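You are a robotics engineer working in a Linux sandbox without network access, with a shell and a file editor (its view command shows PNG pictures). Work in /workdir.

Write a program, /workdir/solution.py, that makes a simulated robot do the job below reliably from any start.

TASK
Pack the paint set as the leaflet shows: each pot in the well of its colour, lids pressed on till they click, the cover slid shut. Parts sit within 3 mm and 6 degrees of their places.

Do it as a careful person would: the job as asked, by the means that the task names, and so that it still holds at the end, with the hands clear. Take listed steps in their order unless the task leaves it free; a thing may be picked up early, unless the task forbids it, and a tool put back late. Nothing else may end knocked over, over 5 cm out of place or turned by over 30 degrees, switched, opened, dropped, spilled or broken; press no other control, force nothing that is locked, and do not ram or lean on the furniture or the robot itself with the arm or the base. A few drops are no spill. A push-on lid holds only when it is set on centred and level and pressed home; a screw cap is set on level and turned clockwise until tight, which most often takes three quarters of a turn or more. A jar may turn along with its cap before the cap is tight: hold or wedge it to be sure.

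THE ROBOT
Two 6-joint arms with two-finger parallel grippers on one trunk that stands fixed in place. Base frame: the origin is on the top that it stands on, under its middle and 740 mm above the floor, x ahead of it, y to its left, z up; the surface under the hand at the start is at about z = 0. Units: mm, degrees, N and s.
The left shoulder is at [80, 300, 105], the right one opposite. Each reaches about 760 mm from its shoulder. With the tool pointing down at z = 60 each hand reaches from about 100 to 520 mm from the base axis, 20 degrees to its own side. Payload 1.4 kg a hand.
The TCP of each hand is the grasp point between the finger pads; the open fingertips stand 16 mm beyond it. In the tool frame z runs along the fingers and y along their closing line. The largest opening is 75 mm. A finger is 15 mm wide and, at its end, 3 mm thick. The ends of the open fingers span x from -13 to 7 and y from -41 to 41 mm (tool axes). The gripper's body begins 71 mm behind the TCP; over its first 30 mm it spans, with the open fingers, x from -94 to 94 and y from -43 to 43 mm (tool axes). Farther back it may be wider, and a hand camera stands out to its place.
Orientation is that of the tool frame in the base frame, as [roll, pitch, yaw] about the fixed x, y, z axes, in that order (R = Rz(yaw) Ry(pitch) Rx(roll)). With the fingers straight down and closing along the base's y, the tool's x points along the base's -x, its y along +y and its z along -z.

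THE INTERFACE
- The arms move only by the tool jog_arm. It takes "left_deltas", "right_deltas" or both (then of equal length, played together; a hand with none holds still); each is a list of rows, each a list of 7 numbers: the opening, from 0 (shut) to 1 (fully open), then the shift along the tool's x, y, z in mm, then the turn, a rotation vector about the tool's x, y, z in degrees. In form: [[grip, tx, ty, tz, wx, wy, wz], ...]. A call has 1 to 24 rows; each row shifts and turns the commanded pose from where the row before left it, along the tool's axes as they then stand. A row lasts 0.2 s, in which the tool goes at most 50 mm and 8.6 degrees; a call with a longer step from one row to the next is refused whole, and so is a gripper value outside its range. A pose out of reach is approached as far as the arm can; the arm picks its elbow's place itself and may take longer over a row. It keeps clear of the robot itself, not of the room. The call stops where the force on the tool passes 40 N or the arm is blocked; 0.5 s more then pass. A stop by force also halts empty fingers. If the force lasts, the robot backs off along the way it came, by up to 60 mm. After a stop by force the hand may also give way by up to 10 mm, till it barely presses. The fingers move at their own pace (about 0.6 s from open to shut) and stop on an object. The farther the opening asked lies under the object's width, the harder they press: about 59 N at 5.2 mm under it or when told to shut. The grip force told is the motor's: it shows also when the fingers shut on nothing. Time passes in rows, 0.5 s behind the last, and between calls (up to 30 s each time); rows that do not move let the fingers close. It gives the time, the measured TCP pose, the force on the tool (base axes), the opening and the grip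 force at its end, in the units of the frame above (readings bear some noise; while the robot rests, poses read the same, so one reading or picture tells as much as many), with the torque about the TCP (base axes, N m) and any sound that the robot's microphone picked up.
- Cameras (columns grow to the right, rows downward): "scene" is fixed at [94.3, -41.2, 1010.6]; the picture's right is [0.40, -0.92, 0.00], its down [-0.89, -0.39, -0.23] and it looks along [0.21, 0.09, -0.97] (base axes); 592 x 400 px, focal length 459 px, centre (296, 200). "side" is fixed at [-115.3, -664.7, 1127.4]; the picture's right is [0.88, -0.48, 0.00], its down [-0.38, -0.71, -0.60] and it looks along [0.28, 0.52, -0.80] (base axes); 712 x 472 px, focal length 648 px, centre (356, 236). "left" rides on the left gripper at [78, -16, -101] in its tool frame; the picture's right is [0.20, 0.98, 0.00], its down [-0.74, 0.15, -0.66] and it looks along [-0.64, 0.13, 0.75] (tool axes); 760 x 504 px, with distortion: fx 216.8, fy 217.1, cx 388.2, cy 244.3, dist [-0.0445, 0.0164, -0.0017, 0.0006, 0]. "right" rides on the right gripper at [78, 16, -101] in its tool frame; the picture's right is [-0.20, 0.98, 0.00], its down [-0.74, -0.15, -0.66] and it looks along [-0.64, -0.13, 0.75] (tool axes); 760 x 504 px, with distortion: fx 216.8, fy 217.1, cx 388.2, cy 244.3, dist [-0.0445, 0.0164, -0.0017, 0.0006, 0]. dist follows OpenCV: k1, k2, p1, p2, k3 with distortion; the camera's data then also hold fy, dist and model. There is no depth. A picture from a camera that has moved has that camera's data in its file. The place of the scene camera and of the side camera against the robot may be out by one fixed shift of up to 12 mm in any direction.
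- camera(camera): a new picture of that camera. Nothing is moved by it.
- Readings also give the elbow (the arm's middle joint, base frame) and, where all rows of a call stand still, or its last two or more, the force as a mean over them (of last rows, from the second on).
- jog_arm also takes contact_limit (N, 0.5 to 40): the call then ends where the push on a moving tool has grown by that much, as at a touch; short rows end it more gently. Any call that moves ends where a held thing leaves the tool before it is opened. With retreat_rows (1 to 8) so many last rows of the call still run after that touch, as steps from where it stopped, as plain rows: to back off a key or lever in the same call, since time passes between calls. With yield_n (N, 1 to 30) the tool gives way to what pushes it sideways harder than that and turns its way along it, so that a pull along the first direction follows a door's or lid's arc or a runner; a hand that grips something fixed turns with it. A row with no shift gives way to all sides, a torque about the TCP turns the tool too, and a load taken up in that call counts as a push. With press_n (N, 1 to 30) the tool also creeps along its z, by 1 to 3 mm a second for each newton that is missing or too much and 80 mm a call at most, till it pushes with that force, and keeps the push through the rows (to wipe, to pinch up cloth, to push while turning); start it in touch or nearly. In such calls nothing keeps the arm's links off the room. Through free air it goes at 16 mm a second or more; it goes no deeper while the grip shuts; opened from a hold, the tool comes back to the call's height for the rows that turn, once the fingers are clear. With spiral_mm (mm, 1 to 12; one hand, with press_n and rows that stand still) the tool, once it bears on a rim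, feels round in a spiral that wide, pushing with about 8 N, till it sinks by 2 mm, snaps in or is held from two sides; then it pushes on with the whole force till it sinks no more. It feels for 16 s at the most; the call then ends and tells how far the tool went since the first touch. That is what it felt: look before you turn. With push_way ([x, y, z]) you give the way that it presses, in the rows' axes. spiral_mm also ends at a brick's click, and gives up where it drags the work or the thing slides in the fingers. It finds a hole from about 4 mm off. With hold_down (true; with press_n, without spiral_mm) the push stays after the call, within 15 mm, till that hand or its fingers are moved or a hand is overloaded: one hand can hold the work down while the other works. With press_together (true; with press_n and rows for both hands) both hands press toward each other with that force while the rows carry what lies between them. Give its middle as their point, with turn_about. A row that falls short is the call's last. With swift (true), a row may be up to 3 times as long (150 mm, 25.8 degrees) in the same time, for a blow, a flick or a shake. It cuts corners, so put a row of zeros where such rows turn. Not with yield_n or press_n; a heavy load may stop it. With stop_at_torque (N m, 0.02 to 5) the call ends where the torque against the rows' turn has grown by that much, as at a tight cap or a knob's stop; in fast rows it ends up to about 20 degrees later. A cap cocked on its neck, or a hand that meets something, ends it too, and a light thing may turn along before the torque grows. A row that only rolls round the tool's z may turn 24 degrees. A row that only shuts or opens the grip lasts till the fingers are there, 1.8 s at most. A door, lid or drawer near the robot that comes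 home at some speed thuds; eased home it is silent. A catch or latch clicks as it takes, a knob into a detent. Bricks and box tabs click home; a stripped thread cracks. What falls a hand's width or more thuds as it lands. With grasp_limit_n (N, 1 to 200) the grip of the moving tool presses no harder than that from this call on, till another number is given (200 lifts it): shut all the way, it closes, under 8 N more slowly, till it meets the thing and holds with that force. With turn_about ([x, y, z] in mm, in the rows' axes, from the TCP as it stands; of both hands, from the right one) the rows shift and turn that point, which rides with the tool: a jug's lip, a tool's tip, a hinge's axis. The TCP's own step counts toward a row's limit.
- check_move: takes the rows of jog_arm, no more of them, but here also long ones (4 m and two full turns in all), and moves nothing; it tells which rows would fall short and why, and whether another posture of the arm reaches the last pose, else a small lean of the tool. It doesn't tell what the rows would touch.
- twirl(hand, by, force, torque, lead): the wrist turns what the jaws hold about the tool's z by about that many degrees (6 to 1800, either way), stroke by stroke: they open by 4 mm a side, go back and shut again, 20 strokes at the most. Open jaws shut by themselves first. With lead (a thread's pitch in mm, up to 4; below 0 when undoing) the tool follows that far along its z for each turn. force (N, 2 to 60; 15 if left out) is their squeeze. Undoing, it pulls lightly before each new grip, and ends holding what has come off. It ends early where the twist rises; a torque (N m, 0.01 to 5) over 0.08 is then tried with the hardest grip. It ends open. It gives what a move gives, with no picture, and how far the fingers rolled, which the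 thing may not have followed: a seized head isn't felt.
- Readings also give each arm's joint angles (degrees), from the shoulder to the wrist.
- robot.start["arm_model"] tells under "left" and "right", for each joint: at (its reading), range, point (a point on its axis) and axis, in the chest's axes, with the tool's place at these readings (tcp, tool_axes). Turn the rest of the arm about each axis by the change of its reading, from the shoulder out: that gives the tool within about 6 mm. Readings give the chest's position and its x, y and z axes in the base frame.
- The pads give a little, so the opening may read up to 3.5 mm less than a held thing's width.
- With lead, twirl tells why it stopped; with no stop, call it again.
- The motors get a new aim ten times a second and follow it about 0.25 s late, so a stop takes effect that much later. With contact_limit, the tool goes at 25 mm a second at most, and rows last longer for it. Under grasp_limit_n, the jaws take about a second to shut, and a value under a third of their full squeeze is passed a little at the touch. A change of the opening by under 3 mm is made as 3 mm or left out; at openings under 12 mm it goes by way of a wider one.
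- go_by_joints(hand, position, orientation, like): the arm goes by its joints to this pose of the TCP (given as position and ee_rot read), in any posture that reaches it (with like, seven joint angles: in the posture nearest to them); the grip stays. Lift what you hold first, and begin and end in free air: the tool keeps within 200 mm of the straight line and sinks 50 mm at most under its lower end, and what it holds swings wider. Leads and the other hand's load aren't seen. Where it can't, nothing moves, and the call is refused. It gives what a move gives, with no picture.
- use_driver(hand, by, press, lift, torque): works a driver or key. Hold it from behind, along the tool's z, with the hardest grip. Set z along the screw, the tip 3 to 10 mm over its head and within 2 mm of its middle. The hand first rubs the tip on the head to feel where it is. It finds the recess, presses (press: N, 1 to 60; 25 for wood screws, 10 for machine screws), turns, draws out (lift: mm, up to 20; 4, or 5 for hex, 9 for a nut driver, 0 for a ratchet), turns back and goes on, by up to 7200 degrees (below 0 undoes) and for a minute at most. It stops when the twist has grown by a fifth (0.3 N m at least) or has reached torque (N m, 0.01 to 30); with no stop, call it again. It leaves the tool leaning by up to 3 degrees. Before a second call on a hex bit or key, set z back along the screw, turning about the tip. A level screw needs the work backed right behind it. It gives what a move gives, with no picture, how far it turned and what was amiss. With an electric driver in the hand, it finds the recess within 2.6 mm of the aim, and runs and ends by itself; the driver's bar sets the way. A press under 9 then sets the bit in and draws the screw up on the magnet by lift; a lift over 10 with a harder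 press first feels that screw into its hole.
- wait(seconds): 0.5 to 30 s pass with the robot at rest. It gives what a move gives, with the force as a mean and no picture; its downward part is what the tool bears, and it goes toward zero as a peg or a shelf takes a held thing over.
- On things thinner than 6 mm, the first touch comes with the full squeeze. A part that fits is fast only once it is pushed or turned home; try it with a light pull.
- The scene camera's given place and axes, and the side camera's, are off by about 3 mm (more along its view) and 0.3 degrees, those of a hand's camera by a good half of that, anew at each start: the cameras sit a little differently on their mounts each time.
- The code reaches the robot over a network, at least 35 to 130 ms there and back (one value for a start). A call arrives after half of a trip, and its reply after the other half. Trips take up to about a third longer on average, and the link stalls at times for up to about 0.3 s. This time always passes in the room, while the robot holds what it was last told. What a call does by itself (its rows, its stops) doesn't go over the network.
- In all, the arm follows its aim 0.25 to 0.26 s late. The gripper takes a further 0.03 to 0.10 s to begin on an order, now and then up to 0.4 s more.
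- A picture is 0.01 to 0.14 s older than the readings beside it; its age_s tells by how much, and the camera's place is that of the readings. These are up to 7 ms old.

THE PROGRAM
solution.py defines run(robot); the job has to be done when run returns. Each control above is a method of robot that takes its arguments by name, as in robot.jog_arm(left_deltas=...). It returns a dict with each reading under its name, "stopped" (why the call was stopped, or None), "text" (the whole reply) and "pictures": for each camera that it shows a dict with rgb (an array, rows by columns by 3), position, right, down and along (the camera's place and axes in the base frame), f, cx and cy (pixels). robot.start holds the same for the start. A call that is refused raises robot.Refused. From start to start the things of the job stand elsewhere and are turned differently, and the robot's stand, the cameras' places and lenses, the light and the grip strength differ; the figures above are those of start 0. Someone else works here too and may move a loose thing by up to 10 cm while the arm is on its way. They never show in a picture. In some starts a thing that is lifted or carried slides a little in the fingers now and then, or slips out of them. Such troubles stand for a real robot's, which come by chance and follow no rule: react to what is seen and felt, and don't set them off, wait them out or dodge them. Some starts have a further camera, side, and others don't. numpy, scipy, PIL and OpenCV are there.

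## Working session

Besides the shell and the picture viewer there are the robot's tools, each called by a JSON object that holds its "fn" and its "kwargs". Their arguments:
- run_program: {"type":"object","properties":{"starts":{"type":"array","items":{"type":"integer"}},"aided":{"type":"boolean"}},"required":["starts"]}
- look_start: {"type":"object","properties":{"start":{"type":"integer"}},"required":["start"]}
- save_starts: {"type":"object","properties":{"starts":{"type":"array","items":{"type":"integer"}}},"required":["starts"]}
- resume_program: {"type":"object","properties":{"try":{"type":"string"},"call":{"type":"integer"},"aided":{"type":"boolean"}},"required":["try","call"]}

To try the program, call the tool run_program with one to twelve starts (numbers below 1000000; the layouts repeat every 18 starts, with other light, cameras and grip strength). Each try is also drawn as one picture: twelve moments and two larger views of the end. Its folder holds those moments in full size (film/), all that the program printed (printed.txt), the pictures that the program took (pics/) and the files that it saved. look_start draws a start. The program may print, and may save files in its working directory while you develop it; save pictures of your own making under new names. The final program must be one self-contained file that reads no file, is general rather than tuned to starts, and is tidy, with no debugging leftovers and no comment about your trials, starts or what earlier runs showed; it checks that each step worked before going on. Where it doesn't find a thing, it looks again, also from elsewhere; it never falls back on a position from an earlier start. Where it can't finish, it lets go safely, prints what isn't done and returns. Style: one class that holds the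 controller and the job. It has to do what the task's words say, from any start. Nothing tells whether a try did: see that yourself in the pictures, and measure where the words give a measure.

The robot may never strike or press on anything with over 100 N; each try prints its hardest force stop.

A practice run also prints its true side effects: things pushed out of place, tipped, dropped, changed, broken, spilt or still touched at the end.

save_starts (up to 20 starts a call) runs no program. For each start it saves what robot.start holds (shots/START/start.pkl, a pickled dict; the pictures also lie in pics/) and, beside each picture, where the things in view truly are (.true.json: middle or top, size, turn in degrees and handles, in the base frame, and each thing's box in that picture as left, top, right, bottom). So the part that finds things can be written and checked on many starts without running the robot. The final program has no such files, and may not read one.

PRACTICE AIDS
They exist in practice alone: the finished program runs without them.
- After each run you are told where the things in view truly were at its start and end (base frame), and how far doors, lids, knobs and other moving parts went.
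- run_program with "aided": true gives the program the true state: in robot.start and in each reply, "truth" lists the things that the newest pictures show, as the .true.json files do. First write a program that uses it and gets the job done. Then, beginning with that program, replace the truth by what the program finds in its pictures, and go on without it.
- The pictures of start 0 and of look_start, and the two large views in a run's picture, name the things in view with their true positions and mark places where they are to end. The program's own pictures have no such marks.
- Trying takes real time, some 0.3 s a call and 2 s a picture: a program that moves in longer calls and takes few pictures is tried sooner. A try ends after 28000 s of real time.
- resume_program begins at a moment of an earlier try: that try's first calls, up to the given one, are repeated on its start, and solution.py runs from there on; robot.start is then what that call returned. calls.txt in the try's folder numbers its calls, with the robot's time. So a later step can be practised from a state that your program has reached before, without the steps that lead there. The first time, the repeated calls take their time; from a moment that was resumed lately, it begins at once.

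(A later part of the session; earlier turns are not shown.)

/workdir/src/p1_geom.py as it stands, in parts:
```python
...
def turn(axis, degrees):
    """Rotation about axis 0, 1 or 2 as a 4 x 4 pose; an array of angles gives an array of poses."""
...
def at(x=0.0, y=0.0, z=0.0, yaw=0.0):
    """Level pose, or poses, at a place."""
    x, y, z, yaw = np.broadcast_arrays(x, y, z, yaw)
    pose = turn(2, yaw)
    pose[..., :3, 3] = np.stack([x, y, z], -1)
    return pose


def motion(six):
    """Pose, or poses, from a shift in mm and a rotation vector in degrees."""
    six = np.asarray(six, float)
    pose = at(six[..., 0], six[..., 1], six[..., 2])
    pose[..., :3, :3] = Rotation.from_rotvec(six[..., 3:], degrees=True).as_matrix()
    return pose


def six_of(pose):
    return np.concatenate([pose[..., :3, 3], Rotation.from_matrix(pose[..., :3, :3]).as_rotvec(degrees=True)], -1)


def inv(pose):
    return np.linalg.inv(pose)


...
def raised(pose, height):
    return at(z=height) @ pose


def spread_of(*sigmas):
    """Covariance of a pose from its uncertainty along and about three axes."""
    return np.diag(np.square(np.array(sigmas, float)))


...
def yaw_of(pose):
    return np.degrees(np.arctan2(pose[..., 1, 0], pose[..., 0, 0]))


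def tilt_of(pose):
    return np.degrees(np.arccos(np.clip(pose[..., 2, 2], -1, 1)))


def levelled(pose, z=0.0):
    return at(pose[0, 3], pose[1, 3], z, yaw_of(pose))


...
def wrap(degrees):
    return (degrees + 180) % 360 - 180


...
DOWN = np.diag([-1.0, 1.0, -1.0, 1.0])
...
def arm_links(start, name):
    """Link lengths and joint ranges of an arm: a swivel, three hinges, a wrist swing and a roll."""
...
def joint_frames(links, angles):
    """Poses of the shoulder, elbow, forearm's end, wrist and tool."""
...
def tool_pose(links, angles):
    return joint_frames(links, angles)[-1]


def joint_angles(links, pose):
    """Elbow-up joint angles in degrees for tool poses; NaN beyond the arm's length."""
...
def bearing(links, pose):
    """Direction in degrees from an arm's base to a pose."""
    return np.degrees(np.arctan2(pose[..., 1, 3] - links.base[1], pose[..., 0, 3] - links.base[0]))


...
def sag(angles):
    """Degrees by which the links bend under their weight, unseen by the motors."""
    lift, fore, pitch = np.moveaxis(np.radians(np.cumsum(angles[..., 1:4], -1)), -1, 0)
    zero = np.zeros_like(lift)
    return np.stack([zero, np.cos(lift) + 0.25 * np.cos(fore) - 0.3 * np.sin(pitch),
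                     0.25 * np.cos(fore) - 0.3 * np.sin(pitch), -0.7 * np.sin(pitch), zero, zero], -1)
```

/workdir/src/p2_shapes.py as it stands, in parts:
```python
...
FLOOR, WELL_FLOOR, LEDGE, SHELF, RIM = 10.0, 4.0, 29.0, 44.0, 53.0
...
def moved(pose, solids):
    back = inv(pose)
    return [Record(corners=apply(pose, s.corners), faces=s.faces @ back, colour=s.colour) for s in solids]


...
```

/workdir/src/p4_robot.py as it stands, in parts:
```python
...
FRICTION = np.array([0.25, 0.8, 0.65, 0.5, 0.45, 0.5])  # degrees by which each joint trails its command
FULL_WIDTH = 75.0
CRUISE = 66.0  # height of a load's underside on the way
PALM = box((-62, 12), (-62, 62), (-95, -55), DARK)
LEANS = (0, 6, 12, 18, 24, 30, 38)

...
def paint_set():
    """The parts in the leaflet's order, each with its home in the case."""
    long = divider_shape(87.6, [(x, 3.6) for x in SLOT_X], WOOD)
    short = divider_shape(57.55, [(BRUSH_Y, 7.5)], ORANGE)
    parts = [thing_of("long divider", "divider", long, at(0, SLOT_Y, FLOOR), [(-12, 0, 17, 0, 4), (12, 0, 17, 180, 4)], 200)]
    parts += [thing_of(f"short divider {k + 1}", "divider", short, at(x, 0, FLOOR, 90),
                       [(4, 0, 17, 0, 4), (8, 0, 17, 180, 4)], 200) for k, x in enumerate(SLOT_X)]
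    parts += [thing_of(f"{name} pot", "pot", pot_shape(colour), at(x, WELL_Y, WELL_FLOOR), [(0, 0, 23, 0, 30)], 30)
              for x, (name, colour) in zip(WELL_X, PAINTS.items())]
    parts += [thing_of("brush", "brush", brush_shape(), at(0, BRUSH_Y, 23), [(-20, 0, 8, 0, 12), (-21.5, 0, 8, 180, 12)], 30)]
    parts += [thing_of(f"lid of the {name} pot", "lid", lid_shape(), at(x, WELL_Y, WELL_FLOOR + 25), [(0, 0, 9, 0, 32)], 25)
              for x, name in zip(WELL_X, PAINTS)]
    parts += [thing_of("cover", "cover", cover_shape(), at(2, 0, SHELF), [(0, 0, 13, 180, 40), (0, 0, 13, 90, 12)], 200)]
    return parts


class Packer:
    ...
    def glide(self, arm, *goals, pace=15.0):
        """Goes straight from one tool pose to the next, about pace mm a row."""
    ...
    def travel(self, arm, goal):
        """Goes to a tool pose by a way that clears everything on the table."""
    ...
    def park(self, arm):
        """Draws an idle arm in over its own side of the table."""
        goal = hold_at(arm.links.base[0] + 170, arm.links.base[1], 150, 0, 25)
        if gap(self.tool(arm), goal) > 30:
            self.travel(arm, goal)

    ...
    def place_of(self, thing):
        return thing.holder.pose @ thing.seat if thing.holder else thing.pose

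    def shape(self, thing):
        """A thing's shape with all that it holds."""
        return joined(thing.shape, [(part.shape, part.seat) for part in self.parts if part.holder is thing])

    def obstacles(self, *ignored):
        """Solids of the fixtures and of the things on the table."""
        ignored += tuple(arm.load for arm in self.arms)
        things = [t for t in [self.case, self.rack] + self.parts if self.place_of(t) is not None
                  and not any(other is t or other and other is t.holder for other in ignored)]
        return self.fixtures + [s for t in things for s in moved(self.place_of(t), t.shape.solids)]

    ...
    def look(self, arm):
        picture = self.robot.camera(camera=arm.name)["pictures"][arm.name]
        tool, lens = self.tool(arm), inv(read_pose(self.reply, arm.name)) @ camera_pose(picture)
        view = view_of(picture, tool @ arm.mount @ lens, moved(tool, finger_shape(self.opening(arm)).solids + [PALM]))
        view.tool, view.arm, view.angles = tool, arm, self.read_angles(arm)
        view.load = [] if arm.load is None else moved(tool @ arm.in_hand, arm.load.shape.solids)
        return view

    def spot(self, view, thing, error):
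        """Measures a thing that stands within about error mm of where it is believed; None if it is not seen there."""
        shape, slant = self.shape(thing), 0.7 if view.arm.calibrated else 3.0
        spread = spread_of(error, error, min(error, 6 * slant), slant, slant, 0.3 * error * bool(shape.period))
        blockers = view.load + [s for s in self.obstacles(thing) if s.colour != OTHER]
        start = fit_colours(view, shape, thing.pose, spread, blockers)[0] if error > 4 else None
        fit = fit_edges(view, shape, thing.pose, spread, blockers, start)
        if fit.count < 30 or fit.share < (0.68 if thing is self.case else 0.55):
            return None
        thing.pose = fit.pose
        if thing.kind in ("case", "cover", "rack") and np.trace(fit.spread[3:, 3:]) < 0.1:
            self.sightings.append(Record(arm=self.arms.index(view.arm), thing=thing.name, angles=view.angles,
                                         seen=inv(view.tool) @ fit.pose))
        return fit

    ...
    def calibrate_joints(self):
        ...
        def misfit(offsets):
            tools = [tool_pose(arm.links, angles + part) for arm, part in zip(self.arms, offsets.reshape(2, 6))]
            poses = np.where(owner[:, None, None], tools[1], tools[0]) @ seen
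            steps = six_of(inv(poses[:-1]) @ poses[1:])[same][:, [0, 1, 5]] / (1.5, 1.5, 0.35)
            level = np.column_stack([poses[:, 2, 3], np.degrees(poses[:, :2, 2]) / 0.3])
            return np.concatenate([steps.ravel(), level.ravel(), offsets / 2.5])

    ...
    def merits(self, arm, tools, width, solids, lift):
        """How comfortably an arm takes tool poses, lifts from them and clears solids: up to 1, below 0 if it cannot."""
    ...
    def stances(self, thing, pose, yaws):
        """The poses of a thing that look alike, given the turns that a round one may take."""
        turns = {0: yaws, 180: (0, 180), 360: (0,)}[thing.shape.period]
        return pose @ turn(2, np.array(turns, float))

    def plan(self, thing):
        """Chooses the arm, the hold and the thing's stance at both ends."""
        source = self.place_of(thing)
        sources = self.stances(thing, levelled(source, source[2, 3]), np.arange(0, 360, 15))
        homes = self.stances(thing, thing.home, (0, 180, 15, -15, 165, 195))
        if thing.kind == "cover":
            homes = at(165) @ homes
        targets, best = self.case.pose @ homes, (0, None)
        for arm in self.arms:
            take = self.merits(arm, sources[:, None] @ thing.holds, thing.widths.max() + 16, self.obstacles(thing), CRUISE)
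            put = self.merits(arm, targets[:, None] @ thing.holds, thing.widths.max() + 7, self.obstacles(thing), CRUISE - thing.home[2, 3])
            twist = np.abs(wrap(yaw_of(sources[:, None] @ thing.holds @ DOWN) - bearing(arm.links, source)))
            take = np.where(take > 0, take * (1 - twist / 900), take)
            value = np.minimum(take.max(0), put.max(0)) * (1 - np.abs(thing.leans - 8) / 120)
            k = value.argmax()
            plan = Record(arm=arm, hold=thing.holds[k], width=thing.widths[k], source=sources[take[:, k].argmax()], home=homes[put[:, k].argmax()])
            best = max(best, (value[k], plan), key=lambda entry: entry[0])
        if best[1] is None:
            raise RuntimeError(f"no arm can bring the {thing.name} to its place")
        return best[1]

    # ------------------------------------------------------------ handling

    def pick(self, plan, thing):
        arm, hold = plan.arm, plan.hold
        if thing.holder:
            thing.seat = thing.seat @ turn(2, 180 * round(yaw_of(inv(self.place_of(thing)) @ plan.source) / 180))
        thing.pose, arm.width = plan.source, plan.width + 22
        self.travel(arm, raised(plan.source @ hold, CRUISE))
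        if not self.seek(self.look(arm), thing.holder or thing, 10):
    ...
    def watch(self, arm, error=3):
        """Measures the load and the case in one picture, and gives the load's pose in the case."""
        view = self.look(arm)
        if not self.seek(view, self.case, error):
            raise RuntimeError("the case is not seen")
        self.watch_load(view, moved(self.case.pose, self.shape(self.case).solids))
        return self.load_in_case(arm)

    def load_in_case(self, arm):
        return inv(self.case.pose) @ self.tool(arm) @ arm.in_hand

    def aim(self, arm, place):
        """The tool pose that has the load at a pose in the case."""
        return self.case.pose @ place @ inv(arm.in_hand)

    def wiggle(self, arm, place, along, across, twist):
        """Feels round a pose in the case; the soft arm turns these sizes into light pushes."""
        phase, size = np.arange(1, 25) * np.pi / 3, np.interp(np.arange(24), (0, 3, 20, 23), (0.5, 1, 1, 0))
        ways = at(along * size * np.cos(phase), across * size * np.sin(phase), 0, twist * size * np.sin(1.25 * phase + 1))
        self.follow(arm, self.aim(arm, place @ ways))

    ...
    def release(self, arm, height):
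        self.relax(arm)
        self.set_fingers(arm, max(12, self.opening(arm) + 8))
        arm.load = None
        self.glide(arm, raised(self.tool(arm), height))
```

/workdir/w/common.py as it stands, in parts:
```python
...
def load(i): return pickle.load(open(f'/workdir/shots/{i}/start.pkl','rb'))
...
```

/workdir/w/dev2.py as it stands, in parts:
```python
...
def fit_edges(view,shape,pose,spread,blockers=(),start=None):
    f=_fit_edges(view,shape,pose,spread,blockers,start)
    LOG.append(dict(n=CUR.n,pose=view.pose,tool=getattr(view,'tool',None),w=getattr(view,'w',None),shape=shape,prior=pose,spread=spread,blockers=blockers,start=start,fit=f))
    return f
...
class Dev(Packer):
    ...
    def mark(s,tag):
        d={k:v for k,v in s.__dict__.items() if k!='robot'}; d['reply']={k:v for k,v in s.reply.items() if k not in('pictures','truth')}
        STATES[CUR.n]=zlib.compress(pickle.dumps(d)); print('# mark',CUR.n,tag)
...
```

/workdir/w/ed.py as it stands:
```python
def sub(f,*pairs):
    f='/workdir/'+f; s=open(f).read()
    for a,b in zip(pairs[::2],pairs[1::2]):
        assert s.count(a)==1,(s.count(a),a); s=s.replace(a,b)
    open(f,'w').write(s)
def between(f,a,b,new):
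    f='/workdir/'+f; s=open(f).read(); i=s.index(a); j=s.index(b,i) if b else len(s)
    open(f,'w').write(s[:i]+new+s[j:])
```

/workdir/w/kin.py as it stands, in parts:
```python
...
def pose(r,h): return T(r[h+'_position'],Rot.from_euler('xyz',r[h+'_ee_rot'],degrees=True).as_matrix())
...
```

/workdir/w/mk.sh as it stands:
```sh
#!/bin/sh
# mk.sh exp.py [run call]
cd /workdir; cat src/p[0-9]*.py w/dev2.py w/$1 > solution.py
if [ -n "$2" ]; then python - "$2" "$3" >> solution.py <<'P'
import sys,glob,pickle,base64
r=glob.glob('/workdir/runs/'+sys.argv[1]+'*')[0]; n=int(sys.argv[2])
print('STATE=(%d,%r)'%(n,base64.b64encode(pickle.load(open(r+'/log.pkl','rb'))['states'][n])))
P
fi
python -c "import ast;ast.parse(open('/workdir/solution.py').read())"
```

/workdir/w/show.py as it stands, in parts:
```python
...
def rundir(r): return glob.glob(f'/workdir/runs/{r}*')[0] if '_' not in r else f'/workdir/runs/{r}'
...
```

{"fn": "run_program", "kwargs": {"starts": [18,19,22], "aided": true}}

```text
start 18: the program ran to its end; ended at 251 s after 190 calls; force stops 0; side effects: none; picture: runs/014_start18/film.png
truly, at the start (base frame, mm): paint case middle [318.0, 82.0, 26.0], turned -85.0 degrees; long divider middle [300.0, 312.0, 14.0], turned 0.0 degrees; short divider middle [300.0, 277.0, 14.0], turned 0.0 degrees; short divider middle [300.0, 242.0, 14.0], turned 0.0 degrees; short divider middle [300.0, 207.0, 14.0], turned 0.0 degrees; paint pot middle [446.0, -49.0, 16.0], turned 110.0 degrees; paint pot middle [462.0, 154.0, 16.0], turned 57.0 degrees; paint pot middle [353.0, -139.0, 16.0], turned 165.0 degrees; paint pot middle [113.0, 81.0, 16.0], turned 134.0 degrees; chunky brush middle [263.0, -71.0, 6.0], turned 15.0 degrees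; sliding cover middle [267.0, -298.0, 10.0], turned -83.0 degrees; pot lid middle [448.0, 254.0, 6.0], turned 48.0 degrees; pot lid middle [59.0, -71.0, 6.0], turned -174.0 degrees; pot lid middle [225.0, -152.0, 6.0], turned 53.0 degrees; pot lid middle [128.0, 14.0, 6.0], turned 124.0 degrees; umbrella piece middle [363.0, -506.0, 141.0], turned -70.0 degrees
truly, at the end (base frame, mm): paint case middle [318.0, 82.0, 26.0], turned -84.0 degrees; long divider middle [300.0, 312.0, 14.0], turned 0.0 degrees; short divider middle [300.0, 277.0, 14.0], turned 0.0 degrees; short divider middle [300.0, 242.0, 14.0], turned 0.0 degrees; short divider middle [300.0, 207.0, 14.0], turned 0.0 degrees; paint pot middle [446.0, -49.0, 16.0], turned 110.0 degrees; paint pot middle [462.0, 154.0, 16.0], turned 57.0 degrees; paint pot middle [353.0, -139.0, 16.0], turned 165.0 degrees; paint pot middle [113.0, 81.0, 16.0], turned 134.0 degrees; chunky brush middle [263.0, -71.0, 6.0], turned 15.0 degrees; sliding cover middle [267.0, -298.0, 10.0], turned -83.0 degrees; pot lid middle [448.0, 254.0, 6.0], turned 48.0 degrees; pot lid middle [59.0, -71.0, 6.0], turned -174.0 degrees; pot lid middle [225.0, -152.0, 6.0], turned 53.0 degrees; pot lid middle [128.0, 14.0, 6.0], turned 124.0 degrees; large raindrop piece middle [247.0, -505.0, 141.0], turned -105.0 degrees
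  6 spot case OK 487 0.84 [ 8.7 -2.8  4.4  1.3 -0.3 -2. ] z 4.4
  14 spot case OK 607 0.86 [ 5.9 -3.1 -1.6 -0.2 -1.2 -0.7] z -1.6
left [-0.1 -0.7  0.4  1.1  0.4  2.2] 7
  33 spot case FAIL 119 0.46 [ -0.1 -25.9 -12.9  -0.8  -0.5   2.4] z -12.9
  33 spot case FAIL 108 0.42 [ 0.8 -9.7 -2.  -0.6 -0.6  0.4] z -2.0
  37 spot case FAIL 95 0.65 [ 0.4  5.8 -1.7 -2.  -1.1 -1.9] z -1.7
  37 spot case FAIL 95 0.27 [ 3.5 -0.1  7.1 -1.1  0.4  6.8] z 7.1
  37 spot case FAIL 131 0.52 [ 1.7 11.  -1.6  1.  -1.  -1.2] z -1.6
  42 spot case OK 302 0.9 [ 1.4 -1.   3.1 -0.  -0.1 -0.2] z 3.1
  52 spot case OK 520 0.93 [-2.2  3.1 -0.1  0.   0.2  0.8] z -0.1
  56 spot case OK 383 0.95 [ 1.7 -1.  -3.   0.   0.4 -0.2] z -3.0
  60 spot case OK 526 0.93 [-1.7  1.7 -3.3 -0.   0.5  0.5] z -3.3
  68 spot case OK 497 0.82 [-0.  -1.2 -3.6 -0.9  0.4 -0.3] z -3.6
  79 spot case OK 154 0.73 [ 3.4  0.7  2.6 -1.3 -0.3  0.3] z 2.6
  83 spot case FAIL 240 0.64 [ 7.9  9.6 -3.1  0.4  0.4  0.7] z -3.1
  83 spot case FAIL 308 0.28 [15.6 -9.4 -6.9  0.2  0.1  3.9] z -6.9
  91 spot case OK 450 0.96 [-2.4 -1.4 -4.2 -0.5  0.3 -0. ] z -4.2
  102 spot case OK 470 0.93 [-12.    4.9  13.5   1.9   1.1   1.7] z 13.5
  104 spot case OK 506 0.94 [-2.3  0.4  5.2  1.6  1.3  0.4] z 5.2
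  106 spot case OK 538 0.92 [-1.8 -0.8  4.2  1.2  1.7  0.3] z 4.2
  108 spot case OK 566 0.94 [ 7.6  1.9  3.7  1.5  0.8 -0.8] z 3.7
  110 spot case OK 481 0.97 [-0.4 -4.4  3.7  0.9  1.2  0.4] z 3.7
  112 spot case OK 534 0.93 [-1.6  0.4  5.1  1.1  1.1  0.2] z 5.1
right [-0.1 -0.6  1.1  1.3  0.  -1.6] 40
  125 spot case OK 88 0.86 [-8.  -2.9 -4.7  0.1  0.9 -1. ] z -4.7
  128 spot case OK 578 0.92 [ 9.2  2.4 -3.6 -0.6 -0.4  0.8] z -3.6
  130 spot case OK 501 0.99 [ 0.7  0.5 -4.6 -0.4 -0.5  0.1] z -4.6
  132 spot case OK 472 0.98 [ 0.2 -2.  -3.7 -0.4 -0.3  0.1] z -3.7
  143 spot case FAIL 132 0.59 [-1.8 -4.  -5.6 -0.2 -0.3 -0. ] z -5.6
  147 spot case FAIL 19 0.47 [ 21.7 -36.1 -13.    0.3   0.4  -1.1] z -13.0
  150 spot case FAIL 265 0.47 [-3.9 -4.1  4.3  0.3  0.5  4.6] z 4.3
  150 spot case FAIL 312 0.57 [ 7.4 -3.1 -3.1  0.8  1.7  0.4] z -3.1
  150 spot case FAIL 384 0.29 [  8.9 -10.9 -11.9   0.7   0.1  -2.2] z -11.9
  150 spot case FAIL 372 0.35 [  1.    4.1 -13.9   0.9  -0.2   2.7] z -13.9
  175 spot case FAIL 0 0.0 [-0.  0.  0.  0.  0.  0.] z 0.0
66
real 306.0760426521301

start 19: the program ran to its end; ended at 248 s after 192 calls; force stops 0; side effects: none; picture: runs/014_start19/film.png
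truly, at the start (base frame, mm): paint case middle [405.0, -131.0, 26.0], turned -76.0 degrees; long divider middle [300.0, 112.0, 14.0], turned 0.0 degrees; short divider middle [300.0, 77.0, 14.0], turned 0.0 degrees; short divider middle [300.0, 42.0, 14.0], turned 0.0 degrees; short divider middle [300.0, 7.0, 14.0], turned 0.0 degrees; paint pot middle [198.0, -289.0, 16.0], turned -5.0 degrees; paint pot middle [472.0, -283.0, 16.0], turned 24.0 degrees; paint pot middle [471.0, -453.0, 16.0], turned 55.0 degrees; paint pot middle [119.0, -156.0, 16.0], turned 31.0 degrees; chunky brush middle [260.0, -144.0, 6.0], turned 112.0 degrees; sliding cover middle [182.0, -515.0, 10.0], turned -66.0 degrees; pot lid middle [278.0, -290.0, 6.0], turned -139.0 degrees; pot lid middle [145.0, -223.0, 6.0], turned 53.0 degrees; pot lid middle [515.0, -372.0, 6.0], turned 60.0 degrees; pot lid middle [363.0, -367.0, 6.0], turned 88.0 degrees; roof plate middle [325.0, 305.0, 15.0], turned -90.0 degrees
truly, at the end (base frame, mm): paint case middle [405.0, -131.0, 26.0], turned -76.0 degrees; long divider middle [300.0, 112.0, 14.0], turned 0.0 degrees; short divider middle [300.0, 77.0, 14.0], turned 0.0 degrees; short divider middle [300.0, 42.0, 14.0], turned 0.0 degrees; short divider middle [300.0, 7.0, 14.0], turned 0.0 degrees; paint pot middle [198.0, -289.0, 16.0], turned -5.0 degrees; paint pot middle [472.0, -283.0, 16.0], turned 24.0 degrees; paint pot middle [471.0, -453.0, 16.0], turned 55.0 degrees; paint pot middle [119.0, -156.0, 16.0], turned 31.0 degrees; chunky brush middle [260.0, -144.0, 6.0], turned 112.0 degrees; sliding cover middle [182.0, -515.0, 10.0], turned -66.0 degrees; pot lid middle [278.0, -290.0, 6.0], turned -139.0 degrees; pot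 lid middle [145.0, -223.0, 6.0], turned 53.0 degrees; pot lid middle [515.0, -372.0, 6.0], turned 60.0 degrees; pot lid middle [363.0, -367.0, 6.0], turned 88.0 degrees; umbrella knob middle [205.0, 280.0, 18.0], turned -90.0 degrees
.1  0.9] z -6.4
  62 spot case OK 364 0.86 [ 1.9 -3.1 -0.6 -0.5  0.  -0.9] z -0.6
  65 spot case OK 380 0.89 [-0.5 -0.3 -4.1 -0.3  0.4  0.6] z -4.1
  74 spot case FAIL 224 0.61 [ 2.6 12.6 -6.9 -0.1  0.1 -0.6] z -6.9
  74 spot case FAIL 250 0.57 [  0.8 -20.7  -6.    0.3   0.1  -0.7] z -6.0
  77 spot case OK 444 0.87 [ 0.2  3.3 -0.9 -0.2  0.   0.1] z -0.9
  82 spot case FAIL 75 0.4 [ 12.2 -21.5   8.2  -1.2  -0.2   9.7] z 8.2
  85 spot case OK 375 0.81 [ 5.2 -0.1  3.8 -0.1 -0.7 -0.5] z 3.8
  88 spot case OK 225 0.8 [ 5.7  8.2 -2.5  0.1 -0.   0.9] z -2.5
  96 spot case FAIL 315 0.64 [ 10.4  60.2 -30.8   0.7  -2.6   0.3] z -30.8
  96 spot case FAIL 319 0.38 [11.9  2.1 -3.7  0.5  1.3 -0.1] z -3.7
  98 spot case OK 487 0.92 [-7.3 12.3 -3.2 -0.1 -1.1  2.7] z -3.2
  100 spot case OK 534 0.9 [ 2.1  1.7 -4.3 -0.4 -0.7  0.2] z -4.3
  102 spot case OK 506 0.96 [ 9.1 -5.2 -5.1 -1.  -2.3 -1. ] z -5.1
  104 spot case OK 490 0.93 [-7.6 -5.6 -5.1 -1.9 -0.5  0.5] z -5.1
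  106 spot case OK 521 0.95 [-3.2  0.8 -4.9 -1.4 -1.1  0.3] z -4.9
  108 spot case OK 419 0.96 [ 1.4  2.7 -4.6 -1.4 -0.5  0.3] z -4.6
right [ 2.  -1.3  0.8 -0.7  0.3 -3.7] 37
  110 spot case OK 521 0.98 [ 3.2  1.2 -0.1  0.  -0.2 -0.6] z -0.1
  123 spot case FAIL 136 0.49 [ -6.1  15.4  -3.9  -0.7   0.4 -10.8] z -3.9
  123 spot case FAIL 157 0.43 [ -1.4 -11.   -3.9   0.7  -0.6   0.9] z -3.9
  123 spot case FAIL 120 0.25 [ 7.6  5.3  1.5  0.4  0.3 -3.4] z 1.5
  127 spot case FAIL 111 0.44 [-2.1  9.4 -6.8  0.2 -0.3 -0.1] z -6.8
  133 spot case OK 54 0.98 [  0.2  47.7 -14.6  -0.7   0.5  -2.2] z -14.6
  136 spot case FAIL 301 0.64 [  2.7 -13.    2.4   0.3   1.5   2.7] z 2.4
  150 spot case FAIL 297 0.66 [ 5.7 -0.   0.6  0.1  1.   1.3] z 0.6
  150 spot case FAIL 201 0.23 [ 15.5  -0.7 -13.8   1.1  -0.8   2.3] z -13.8
  159 spot case FAIL 0 0.0 [ 0. -0.  0.  0.  0.  0.] z 0.0
  165 spot case FAIL 59 0.37 [12.  -2.  -1.3 -0.2 -0.5  7.7] z -1.3
  169 spot case FAIL 166 0.67 [ 0.8 -0.9  0.3  0.1  0.2 -0.5] z 0.3
  169 spot case FAIL 177 0.41 [15.5 -1.5  7.1 -0.5 -0.5  4.4] z 7.1
  169 spot case OK 80 0.7 [43.1 -7.1 -2.3 -0.9  3.5  5.3] z -2.3
  173 spot case FAIL 219 0.56 [19.4 11.  -2.4  0.5 -0.2  9.8] z -2.4
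  173 spot case FAIL 147 0.29 [ -3.9 -31.8   1.7  -0.5  -0.2  -3.5] z 1.7
  176 spot case FAIL 338 0.25 [ 20.2  -5.3 -12.3  -0.1   1.1  -0.4] z -12.3
  184 spot case OK 363 0.69 [-6.7 12.9 -6.1  0.6 -0.2 -0.6] z -6.1
  190 spot case OK 384 0.95 [  9.1 -17.1  -1.    0.1  -0.2   1. ] z -1.0
58
real 312.35665583610535

start 22: the program ran to its end; ended at 246 s after 191 calls; force stops 0; side effects: none; picture: runs/014_start22/film.png
truly, at the start (base frame, mm): paint case middle [391.0, 25.0, 26.0], turned -154.0 degrees; long divider middle [300.0, 312.0, 14.0], turned 0.0 degrees; short divider middle [300.0, 277.0, 14.0], turned 0.0 degrees; short divider middle [300.0, 242.0, 14.0], turned 0.0 degrees; short divider middle [300.0, 207.0, 14.0], turned 0.0 degrees; paint pot middle [430.0, -252.0, 16.0], turned -174.0 degrees; paint pot middle [54.0, -138.0, 16.0], turned -14.0 degrees; paint pot middle [122.0, -63.0, 16.0], turned 40.0 degrees; paint pot middle [453.0, -126.0, 16.0], turned -20.0 degrees; chunky brush middle [91.0, 177.0, 6.0], turned -168.0 degrees; sliding cover middle [306.0, -292.0, 10.0], turned 93.0 degrees; pot lid middle [70.0, 130.0, 6.0], turned 4.0 degrees; pot lid middle [379.0, -154.0, 6.0], turned 122.0 degrees; pot lid middle [214.0, -128.0, 6.0], turned -140.0 degrees; pot lid middle [212.0, -65.0, 6.0], turned -75.0 degrees; umbrella piece middle [363.0, -506.0, 141.0], turned -70.0 degrees
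truly, at the end (base frame, mm): paint case middle [391.0, 25.0, 26.0], turned -154.0 degrees; long divider middle [300.0, 312.0, 14.0], turned 0.0 degrees; short divider middle [300.0, 277.0, 14.0], turned 0.0 degrees; short divider middle [300.0, 242.0, 14.0], turned 0.0 degrees; short divider middle [300.0, 207.0, 14.0], turned 0.0 degrees; paint pot middle [430.0, -252.0, 16.0], turned -174.0 degrees; paint pot middle [54.0, -138.0, 16.0], turned -14.0 degrees; paint pot middle [122.0, -63.0, 16.0], turned 40.0 degrees; paint pot middle [453.0, -126.0, 16.0], turned -20.0 degrees; chunky brush middle [91.0, 177.0, 6.0], turned -168.0 degrees; sliding cover middle [306.0, -292.0, 10.0], turned 93.0 degrees; pot lid middle [70.0, 130.0, 6.0], turned 4.0 degrees; pot lid middle [379.0, -154.0, 6.0], turned 122.0 degrees; pot lid middle [214.0, -128.0, 6.0], turned -140.0 degrees; pot lid middle [212.0, -65.0, 6.0], turned -75.0 degrees; large raindrop piece middle [247.0, -505.0, 141.0], turned -105.0 degrees
.5   0.4  -0.   -2.1] z -9.5
  68 spot case FAIL 472 0.34 [-0.9 -2.6 -1.8  0.3 -1.1 12.7] z -1.8
  68 spot case FAIL 477 0.4 [ 18.9   8.6 -14.2   0.1  -0.5  -0.9] z -14.2
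  70 spot case FAIL 222 0.26 [ -1.5  26.2 -12.9   0.7  -0.4   1.3] z -12.9
  70 spot case FAIL 424 0.22 [ 7.2 -2.1 -9.2  0.3  0.3  6.4] z -9.2
  72 spot case FAIL 118 0.33 [  1.2 -11.2  -9.4   1.2   0.9  -7.2] z -9.4
  72 spot case FAIL 322 0.33 [-7.2  7.4 -0.4 -0.  -0.9  4.8] z -0.4
  74 spot case FAIL 80 0.34 [-3.6 38.9  4.5  0.5 -0.2  1.3] z 4.5
  74 spot case FAIL 338 0.35 [-8.7 -7.6 -0.6 -0.7 -0.1 -0. ] z -0.6
  77 spot case OK 115 0.73 [-6.5  9.3 -8.2  1.4  4.2 -9. ] z -8.2
  80 spot case FAIL 321 0.19 [-22.6   6.1  -0.7  -0.4   0.2   5.9] z -0.7
  90 spot case OK 155 0.71 [ -8.9  26.2 -13.4   0.6   0.4   1. ] z -13.4
  92 spot case FAIL 195 0.44 [ -6.6  13.  -18.   -0.5   1.2  -8.1] z -18.0
  92 spot case FAIL 251 0.44 [  0.3 -13.8  -4.2   0.4  -0.1  -0. ] z -4.2
  100 spot case OK 476 0.86 [  1.1 -13.4 -12.4   0.1  -2.3  -0.6] z -12.4
  102 spot case OK 475 0.94 [-1.  -1.8 -9.6 -0.1 -2.3  0. ] z -9.6
  104 spot case OK 543 0.93 [-0.7  0.6 -8.4  0.2 -2.  -0.1] z -8.4
  106 spot case OK 496 0.91 [ 1.3  1.8 -9.4  0.4 -2.7 -0.2] z -9.4
  108 spot case OK 569 0.86 [-1.3  0.8 -7.5 -0.1 -2.3 -0.1] z -7.5
  110 spot case OK 535 0.89 [ 1.3 -2.  -8.9  0.2 -2.4  0.4] z -8.9
  112 spot case OK 452 0.87 [-0.   0.4 -8.   0.4 -2.6 -0.2] z -8.0
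right [ 2.3 -1.2  0.6 -1.7 -0.6 -0.1] 29
  117 spot case OK 80 0.92 [-6.5  0.4 -1.4  1.1  0.3 -3.2] z -1.4
  120 spot case OK 280 0.88 [ 6.4  1.1  0.7 -0.4 -0.   3.5] z 0.7
  134 spot case OK 434 0.91 [-0.3  3.2 -1.8  0.  -0.3 -0.1] z -1.8
  143 spot case FAIL 46 0.56 [ 1.8  4.3  1.5 -0.9 -0.2  8.3] z 1.5
  143 spot case FAIL 74 0.35 [  9.9 -13.1   1.3  -0.1  -0.4  -1.5] z 1.3
  143 spot case FAIL 123 0.27 [-4.4  1.8  4.2  0.1  0.4  4.7] z 4.2
  147 spot case FAIL 0 0.0 [ 0.  0.  0.  0.  0. -0.] z 0.0
  151 spot case FAIL 181 0.64 [-5.1 -6.6 -1.1 -1.5 -0.6 -5.5] z -1.1
  151 spot case FAIL 119 0.43 [-4.9  0.2 -0.5 -0.8 -0.5  1.3] z -0.5
  151 spot case FAIL 181 0.61 [ 2.6 13.3 -1.1 -1.4 -0.7 -0.4] z -1.1
  151 spot case FAIL 129 0.51 [25.8  1.8  5.6  1.3  1.7 -2.6] z 5.6
  177 spot case OK 289 0.84 [ 1.  -3.2 -1.3  0.1 -0.3  0.1] z -1.3
  181 spot case OK 165 0.8 [-3.9 11.7 -0.9  0.3  0.1 -3. ] z -0.9
  185 spot case FAIL 0 0.0 [ 0.  0.  0.  0.  0. -0.] z 0.0
  188 spot case OK 391 0.89 [  3.1 -13.    1.1  -0.3   0.3   3.3] z 1.1
55
real 315.2476637363434
```

```bash
cd /workdir/w; cat > m1.py <<'E'
from show import *
S0=load(0); LK=[arm_links(S0,n) for n in('left','right')]
D=[]
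for r in ['014_start18','014_start19','014_start22']:
    P=pickle.load(open(f'../runs/{r}/log.pkl','rb')); good={}
    fits=[e for e in P['log'] if e['tool'] is not None]
    for s in P['sightings']:
        e=[e for e in fits if np.allclose(inv(e['tool'])@e['fit'].pose,s.seen)][0]; s.count=e['fit'].count; s.share=e['fit'].share; s.n=e['n']
    for a in(0,1):
        ss=[s for s in P['sightings'] if s.arm==a and s.count>250 and s.share>.8]
        if len(ss)>8: D.append(Record(tag=r+'LR'[a],lk=LK[a],q=np.array([s.angles for s in ss]),seen=np.array([s.seen for s in ss]),n=[s.n for s in ss]))
pickle.dump(D,open('kin.pkl','wb'))
E
python m1.py; cat > m2.py <<'E'
from lib import *
D=pickle.load(open('kin.pkl','rb'))
def torques(lk,q,c):
    sh,el,end,wr,tool=joint_frames(lk,q)
    com=(tool@np.array([c[0],0,c[1],1]))[:,:3]
    def tq(fr,ax,p): return np.einsum('ij,ij->i',np.cross(p-fr[:,:3,3],(0,0,-1.)),fr[:,:3,ax])/1000
    return [tq(sh,1,com),tq(sh,1,el[:,:3,3]),tq(el,1,com),tq(el,1,end[:,:3,3]),tq(end,1,com),tq(wr,0,com),tq(tool@at(*lk.crank)@DOWN,2,com)]
def model(d,g,mode):
    if mode=='old': return sag(d.q)
    t=torques(d.lk,d.q,(-44+g[7]*10,-130+g[8]*10)); z=0*t[0]
    return np.stack([z,g[0]*t[0]+g[1]*t[1],g[2]*t[2]+g[3]*t[3],g[4]*t[4],g[5]*t[5],g[6]*t[6]],-1)
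def run(mode,extra):
    NP=9+extra
    def res(x,show=False):
        out=[x[:9]*.02]
        for k,d in enumerate(D):
            p=x[9+k*NP:][:NP]; q=d.q+p[:6]+model(d,x,mode); lk=d.lk; seen=d.seen
            if extra>=3: c=at(78,0,-101); seen=c@motion(np.r_[0,0,0,p[9:12]])@inv(c)@seen; out.append(p[9:12]/.2)
            if extra>=6: seen=at(*p[12:15])@seen; out.append(p[12:15]/1.)
            if extra>=12: q=q+p[15:21]*(d.q-d.q.mean(0))/100; out.append(p[15:21]/1.)
            P=tool_pose(lk,q)@seen; r=six_of(inv(at(d.c[0]+p[6],d.c[1]+p[7],0,d.c[2]+p[8]))@P)
            T=tool_pose(lk,q); rt=(at(d.c[0]+p[6],d.c[1]+p[7],0,d.c[2]+p[8])@inv(seen))[:,:3,3]-T[:,:3,3]
            out+=[(np.column_stack([rt,r[:,3:]/.25])).ravel(),p[:6]/2.5]
            if show: print(d.tag,len(r),p[:6],p[9:],'rms',1.48*np.median(np.abs(np.column_stack([rt,r[:,3:]])),0))
        return np.concatenate(out)
    for d in D:
        P=tool_pose(d.lk,d.q)@d.seen; d.c=(np.median(P[:,0,3]),np.median(P[:,1,3]),np.median(yaw_of(P)))
    x=np.zeros(9+NP*len(D))
    for l in('soft_l1','cauchy'): r=least_squares(res,x,loss=l,f_scale=1.5,max_nfev=15); x=r.x
    print(mode,extra,'cost',r.cost.round(1),x[:9]); res(x,True)
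if __name__=='__main__':
    run('old',0); run('new',0); run('new',3); run('new',6); run('new',12)
E
python m2.py
```

```text
old 0 cost 314.6 [0. 0. 0. 0. 0. 0. 0. 0. 0.]
014_start18L 32 [-0.19 -0.67  0.28  0.98  0.31  2.07] [] rms [1.11 1.34 1.3  0.26 0.32 0.15]
014_start18R 30 [ 0.27 -0.42  0.76  1.27  0.   -1.83] [] rms [1.13 0.71 1.24 0.23 0.31 0.19]
014_start19L 26 [-0.15 -0.95  1.2   5.05  1.42  0.2 ] [] rms [1.09 0.76 1.09 0.12 0.24 0.16]
014_start19R 25 [ 0.06 -1.12  0.6  -0.63  0.29 -3.79] [] rms [0.88 1.05 0.63 0.2  0.24 0.24]
014_start22L 20 [ 0.03 -0.97  1.08  2.25 -0.68 -2.59] [] rms [1.5  1.33 0.96 0.16 0.14 0.14]
014_start22R 30 [-0.22 -1.11  0.43 -1.83 -0.59  0.09] [] rms [0.79 0.84 0.85 0.17 0.17 0.2 ]
new 0 cost 281.9 [ 0.53  1.02  6.45  1.    3.44 -1.64  1.84  2.28 -2.72]
014_start18L 32 [-0.11 -0.21 -1.54  1.14  0.31  1.99] [] rms [1.09 1.42 1.1  0.17 0.23 0.16]
014_start18R 30 [ 0.1   0.26 -1.21  1.54  0.02 -1.74] [] rms [0.97 0.8  1.02 0.15 0.22 0.18]
014_start19L 26 [-0.19 -0.13 -0.9   5.41  1.4   0.14] [] rms [0.9  0.79 1.08 0.1  0.14 0.15]
014_start19R 25 [ 0.   -0.62 -1.24 -0.49  0.31 -3.7 ] [] rms [0.81 1.02 0.93 0.1  0.29 0.24]
014_start22L 20 [ 0.13 -0.27 -0.92  2.51 -0.7  -2.64] [] rms [1.23 1.53 0.73 0.12 0.13 0.14]
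014_start22R 30 [-0.14 -0.44 -1.5  -1.56 -0.58  0.11] [] rms [0.74 0.74 0.9  0.12 0.08 0.21]
new 3 cost 264.8 [ 1.28  0.19  5.84  1.8   7.22 -9.23 -0.19  1.15 -4.87]
014_start18L 32 [ 0.12 -0.5  -1.51  1.1   0.25  1.83] [-0.11  0.01 -0.25] rms [0.87 1.33 1.02 0.23 0.24 0.17]
014_start18R 30 [ 0.08  0.05 -1.21  1.54  0.12 -2.23] [ 0.12 -0.11 -0.53] rms [0.92 0.64 1.   0.17 0.2  0.19]
014_start19L 26 [-0.28 -0.32 -0.92  5.36  1.36  0.22] [-0.1  -0.04 -0.04] rms [0.78 0.74 1.17 0.11 0.14 0.17]
014_start19R 25 [-0.11 -0.77 -1.24 -0.45  0.35 -4.07] [ 0.06 -0.26 -0.44] rms [0.51 1.02 0.79 0.09 0.17 0.22]
014_start22L 20 [ 0.12 -0.45 -0.94  2.55 -0.76 -2.52] [-0.14 -0.15  0.02] rms [1.23 1.46 0.61 0.12 0.12 0.19]
014_start22R 30 [-0.12 -0.59 -1.56 -1.52 -0.61  0.12] [-0.06 -0.14 -0.04] rms [0.82 0.64 0.93 0.14 0.09 0.18]
new 6 cost 254.0 [ 1.26  0.26  6.15  1.57  9.51 -3.03  3.37  1.3  -5.96]
014_start18L 32 [ 0.11 -0.51 -1.43  1.03  0.26  2.02] [-0.1   0.06 -0.06  0.31  0.58 -0.43] rms [0.93 1.24 0.97 0.23 0.25 0.17]
014_start18R 30 [ 0.02  0.02 -1.32  1.64  0.13 -1.73] [ 0.12 -0.04 -0.05  0.13  1.14  0.57] rms [0.95 0.64 1.16 0.17 0.21 0.18]
014_start19L 26 [-0.27 -0.35 -0.9   5.35  1.36  0.26] [-0.1   0.02 -0.01  0.07  0.13  0.07] rms [0.78 0.75 1.14 0.09 0.14 0.15]
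014_start19R 25 [-0.1  -0.8  -1.24 -0.45  0.36 -3.66] [ 0.07 -0.19 -0.05  0.09  0.96 -0.  ] rms [0.53 0.93 0.78 0.1  0.15 0.24]
014_start22L 20 [ 0.05 -0.43 -1.12  2.71 -0.75 -2.52] [-0.13 -0.12  0.03  1.3  -0.17  0.31] rms [1.26 1.29 0.66 0.13 0.11 0.17]
014_start22R 30 [-0.11 -0.67 -1.39 -1.6  -0.6   0.12] [-0.05 -0.12 -0.01  1.21  0.13 -0.8 ] rms [0.74 0.73 0.89 0.14 0.08 0.2 ]
new 12 cost 244.1 [ 0.68  0.18  7.34 -1.39  8.73 -1.52 -7.84  1.27 -5.36]
014_start18L 32 [ 0.11 -0.12 -1.14  0.84  0.27  2.01] [-0.09  0.13 -0.06  0.39  0.58 -0.95 -0.45 -0.22 -0.16  0.44  0.22 -0.11] rms [0.9  1.18 1.1  0.19 0.21 0.15]
014_start18R 30 [ 0.05  0.35 -1.    1.56  0.13 -1.73] [ 0.13 -0.   -0.05  0.09  1.18  0.27 -0.52  0.34 -0.05  0.22 -0.    0.02] rms [0.97 0.37 0.87 0.16 0.21 0.21]
014_start19L 26 [-0.23 -0.11 -0.44  5.25  1.37  0.26] [-0.1   0.01 -0.01 -0.09  0.11 -0.14 -0.27 -0.03 -0.31  0.14 -0.38 -0.21] rms [0.71 0.65 1.15 0.14 0.12 0.18]
014_start19R 25 [-0.1  -0.6  -0.86 -0.51  0.35 -3.66] [ 0.07 -0.14 -0.05  0.14  0.96 -0.09 -0.15  0.28 -0.06  0.07  0.1  -0.09] rms [0.49 0.89 0.68 0.1  0.14 0.26]
014_start22L 20 [ 0.05 -0.22 -0.71  2.62 -0.75 -2.52] [-0.11 -0.04  0.03  1.43 -0.18  0.12 -0.25 -0.04 -0.39 -0.04  0.47 -0.06] rms [1.36 1.28 0.62 0.12 0.12 0.19]
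014_start22R 30 [-0.1  -0.53 -0.84 -1.65 -0.6   0.15] [-0.06 -0.18 -0.01  1.08  0.09 -0.93 -0.03  0.12 -0.24  0.2  -0.67 -0.14] rms [0.77 0.68 0.86 0.13 0.08 0.2 ]
```

```bash
cd /workdir/w; cat > b2.py <<'E'
from show import *
S0=load(0); LK=[arm_links(S0,n) for n in('left','right')]
run=rundir('013'); P=pickle.load(open(run+'/log.pkl','rb')); L=P['log']
good=[np.array([-0.19,-0.67,0.28,0.98,0.31,2.07]),np.array([0.27,-0.42,0.76,1.27,0.,-1.83])]
print([a[0] for a in P['arms']])
def fix(e,a):
    q=joint_angles(LK[a],e['tool'])-P['arms'][a][0]+good[a]; return tool_pose(LK[a],q)@inv(e['tool'])
for a in(0,1):
    C=[six_of(tool_pose(LK[a],s.angles+good[a]+sag(s.angles))@s.seen) for s in P['sightings'][:14] if s.arm==a]; print(a,np.mean(C,0))
T={125:(446,-49,1),127:(446,-49,1),144:(462,154,0),146:(462,154,0),165:(353,-139,1),167:(353,-139,1),186:(113,81,0),188:(113,81,0),206:(263,-71,0),208:(263,-71,0),224:(448,254,0),226:(448,254,0)}
for e in L:
    if e['n'] in T:
        F=fix(e,T[e['n']][2]); p=F@e['fit'].pose; t=np.r_[T[e['n']][:2],0.]; eye=(F@e['pose'])[:3,3]; h=e['shape'].high[2]*.6
        c=p[:3,3]+(0,0,h); t=t+(0,0,h); ray=(t-eye)/np.linalg.norm(t-eye); d=c-t
        on=eye+(c-eye)*(h-eye[2])/(c[2]-eye[2])
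        print(e['n'],'err',d,'ray',ray,'along %.1f (%.1f%%)'%(d@ray,100*d@ray/np.linalg.norm(t-eye)),'perp',d-ray*(d@ray),'on table',(on-t)[:2])
E
python b2.py
```

```text
[array([-0.49, -0.61,  0.57,  0.73,  0.63,  2.69]), array([-0.38, -0.6 ,  0.97,  1.24, -0.07, -1.05])]
0 [312.82  79.17   1.69  -0.29  -0.05 -85.14]
1 [306.69  82.98  -0.06  -0.03   0.25 -84.59]
125 err [-10.75   4.45  -7.54] ray [ 0.64  0.3  -0.71] along -0.2 (-0.1%) perp [-10.64   4.5   -7.67] on table [-16.56   1.18]
127 err [-9.93  4.62 -6.5 ] ray [ 0.82  0.37 -0.44] along -3.6 (-2.4%) perp [-6.96  5.94 -8.08] on table [-20.13  -0.73]
144 err [-4.3  -2.89 -8.3 ] ray [ 0.52 -0.08 -0.85] along 5.1 (2.7%) perp [-6.93 -2.46 -3.95] on table [-8.87 -1.97]
146 err [-4.39 -3.42 -5.41] ray [ 0.72 -0.08 -0.69] along 0.9 (0.6%) perp [-5.02 -3.35 -4.8 ] on table [-9.45 -2.67]
165 err [-8.99  2.4  -5.38] ray [ 0.61  0.22 -0.76] along -0.9 (-0.5%) perp [-8.43  2.6  -6.07] on table [-12.86   0.78]
167 err [-8.42  2.75 -4.56] ray [ 0.8   0.28 -0.53] along -3.5 (-2.3%) perp [-5.58  3.74 -6.44] on table [-14.47   0.31]
186 err [-4.47 -9.16  0.98] ray [ 0.19 -0.49 -0.85] along 2.8 (1.5%) perp [-5.   -7.82  3.33] on table [-4.28 -9.77]
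188 err [-5.13 -9.6   2.29] ray [ 0.29 -0.6  -0.74] along 2.6 (1.8%) perp [-5.89 -8.06  4.2 ] on table [ -4.32 -11.72]
206 err [-8.35 -3.12  5.11] ray [ 0.5   0.2  -0.84] along -9.1 (-4.6%) perp [-3.82 -1.29 -2.56] on table [-5.5  -1.97]
208 err [-9.64 -5.2   4.69] ray [ 0.63  0.27 -0.73] along -10.9 (-6.5%) perp [-2.78 -2.24 -3.24] on table [-5.81 -3.59]
224 err [-6.28  0.12 -2.33] ray [ 0.52 -0.04 -0.86] along -1.2 (-0.7%) perp [-5.64  0.07 -3.4 ] on table [-7.58  0.23]
226 err [-6.72 -3.05 -2.6 ] ray [ 0.72 -0.03 -0.7 ] along -2.9 (-2.0%) perp [-4.64 -3.14 -4.62] on table [-9.16 -2.86]
```

```bash
cd /workdir/w
python - <<'E'
from ed import *
between('src/p4_robot.py',"    def plan(self, thing):","    # ------------------------------------------------------------ handling",'''    def plan(self, thing):
        """Chooses the arm, the hold and the thing's stance at both ends."""
        source = self.place_of(thing)
        sources = self.stances(thing, levelled(source, source[2, 3]), np.arange(0, 360, 15))
        homes = self.stances(thing, thing.home, (0, 180, 15, -15, 165, 195))
        best = (0, None)
        for arm in self.arms:
            take = self.merits(arm, sources[:, None] @ thing.holds, thing.widths.max() + 16, self.obstacles(thing), CRUISE)
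            put = np.min([self.merits(arm, (self.case.pose @ at(x) @ homes)[:, None] @ thing.holds, thing.widths.max() + 7, self.obstacles(thing), CRUISE - thing.home[2, 3])
                          for x in ((0, SLIDE) if thing.kind == "cover" else (0,))], 0)
            twist = np.abs(wrap(yaw_of(sources[:, None] @ thing.holds @ DOWN) - bearing(arm.links, source)))
            take = np.where(take > 0, take * (1 - twist / 900), take)
            value = np.minimum(take.max(0), put.max(0)) * (1 - np.abs(thing.leans - 8) / 120)
            k = value.argmax()
            plan = Record(arm=arm, hold=thing.holds[k], width=thing.widths[k], source=sources[take[:, k].argmax()], home=homes[put[:, k].argmax()])
            best = max(best, (value[k], plan), key=lambda entry: entry[0])
        if best[1] is None:
            raise RuntimeError(f"no arm can bring the {thing.name} to its place")
        return best[1]

''')
sub('src/p4_robot.py',"PALM =","SLIDE = 168.0  # how far out of its home the cover is laid on the case\nPALM =",
"[(0, 0, 9, 0, 32)], 25)","[(0, 0, 8.5, 0, 32)], 40)",
'''        spread = spread_of(error, error, min(error, 6 * slant), slant, slant, 0.3 * error * bool(shape.period))
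''','''        spread = spread_of(error, error, min(error, 6 * slant), slant, slant, 0.3 * error * bool(shape.period))
        if thing.kind in SMALL:
            thing.pose, spread[2, 2] = levelled(thing.pose), 0.8 ** 2
''',"LEANS = (","SMALL = (\"pot\", \"lid\", \"brush\")\nLEANS = (",
"offsets / 2.5]","((offsets.reshape(2, 6) - USUAL_OFFSETS) / OFFSET_SPREAD).ravel()]",
"FULL_WIDTH = 75.0","USUAL_OFFSETS, OFFSET_SPREAD = np.array([0, -0.9, 0.7, 0, 0, 0]), np.array([1.0, 0.4, 0.5, 3.0, 1.0, 3.0])\nFULL_WIDTH = 75.0",
"if fit.count < 30 or","if fit.count < (150 if thing is self.case else 30) or")
E
cat > exp12.py <<'E'
def main(s):
    for a,b in zip(s.parts,paint_set()):
        a.__dict__.update({k:v for k,v in b.__dict__.items() if k not in('pose','holder','seat')})
        if a.holder is s.case: a.seat[2,3]=a.home[2,3]
    for k,thing in enumerate(s.parts[9:]):
        if thing.holder is s.case: continue
        s.mark(thing.name)
        try: plan=s.plan(thing)
        except RuntimeError as e: print(e); continue
        arm=plan.arm; home=s.home=plan.home
        print('==',thing.name,arm.name,'lean',tilt_of(plan.hold@DOWN).round(),'home yaw',yaw_of(home).round(),plan.width)
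        for o in s.arms:
            if o is not arm: s.park(o)
        s.pick(plan,thing)
        z=home[2,3]; up=lambda h,yaw=0: raised(home@turn(2,yaw),h-z)
        F=lambda: (s.reply[arm.name+'_force'],six_of(inv(home)@s.load_in_case(arm)))
        if thing.kind=='lid':
            d=at(*[(0,0),(2,0),(0,2.5),(-3,0)][k])
            s.travel(arm,s.aim(arm,up(CRUISE))); s.watch(arm,6)
            s.glide(arm,s.aim(arm,up(42))); s.watch(arm)
            s.glide(arm,s.aim(arm,up(z-3)@d),pace=4); print('  read',*F()); p=s.watch(arm)
            for a in(4,7):
                if s.load_in_case(arm)[2,3]>z+3.5: s.wiggle(arm,up(z-2),a,a,0); print('  wig',a,*F())
            for d in(12,18,24,36,48):
                s.glide(arm,s.aim(arm,up(z-d)),pace=20); print('  press',d,*F())
                if s.reply.get('heard'): break
            s.release(arm,CRUISE-z)
            v=s.look(arm); thing.holder,thing.seat=s.case,home; s.spot(v,s.case,4); thing.holder=None
            f=fit_edges(v,thing.shape,s.case.pose@home,spread_of(2,2,2,2,2,1),moved(s.case.pose,s.shape(s.case).solids)); print('  RESULT',f.count,round(f.share,2),six_of(inv(s.case.pose@home)@f.pose))
            thing.holder=s.case
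        else:
            out=lambda x,h,dip=0: at(x+2,0,SHELF+h)@turn(1,-dip)@inv(at(2,0,SHELF))@home
            F=lambda: (s.reply[arm.name+'_force'],six_of(s.load_in_case(arm)@inv(home)@at(2,0,SHELF))-(2,0,SHELF,0,0,0))
            s.home=at(2,0,SHELF)@turn(2,yaw_of(home))
            s.travel(arm,s.aim(arm,out(SLIDE,22))); s.watch(arm,6)
            s.glide(arm,s.aim(arm,out(SLIDE,9,1))); s.watch(arm); s.mark('cover above')
            s.glide(arm,s.aim(arm,out(SLIDE,0,1)),pace=4); print('  read',*F()); s.watch(arm); print('  seen',*F())
            for x,h,dip in((145,.4,.5),(110,.4,0),(60,.4,0),(20,.4,0),(0,.4,0),(-8,.4,0)):
                b=s.case.pose; s.glide(arm,s.aim(arm,out(x,h,dip)),pace=6); print('  read',x,*F()); s.watch(arm,8); print('  seen',*F(),'case',six_of(inv(b)@s.case.pose))
            s.release(arm,40)
    s.mark('end')
E
./mk.sh exp12.py 013 222
```

```text
(no output)
```

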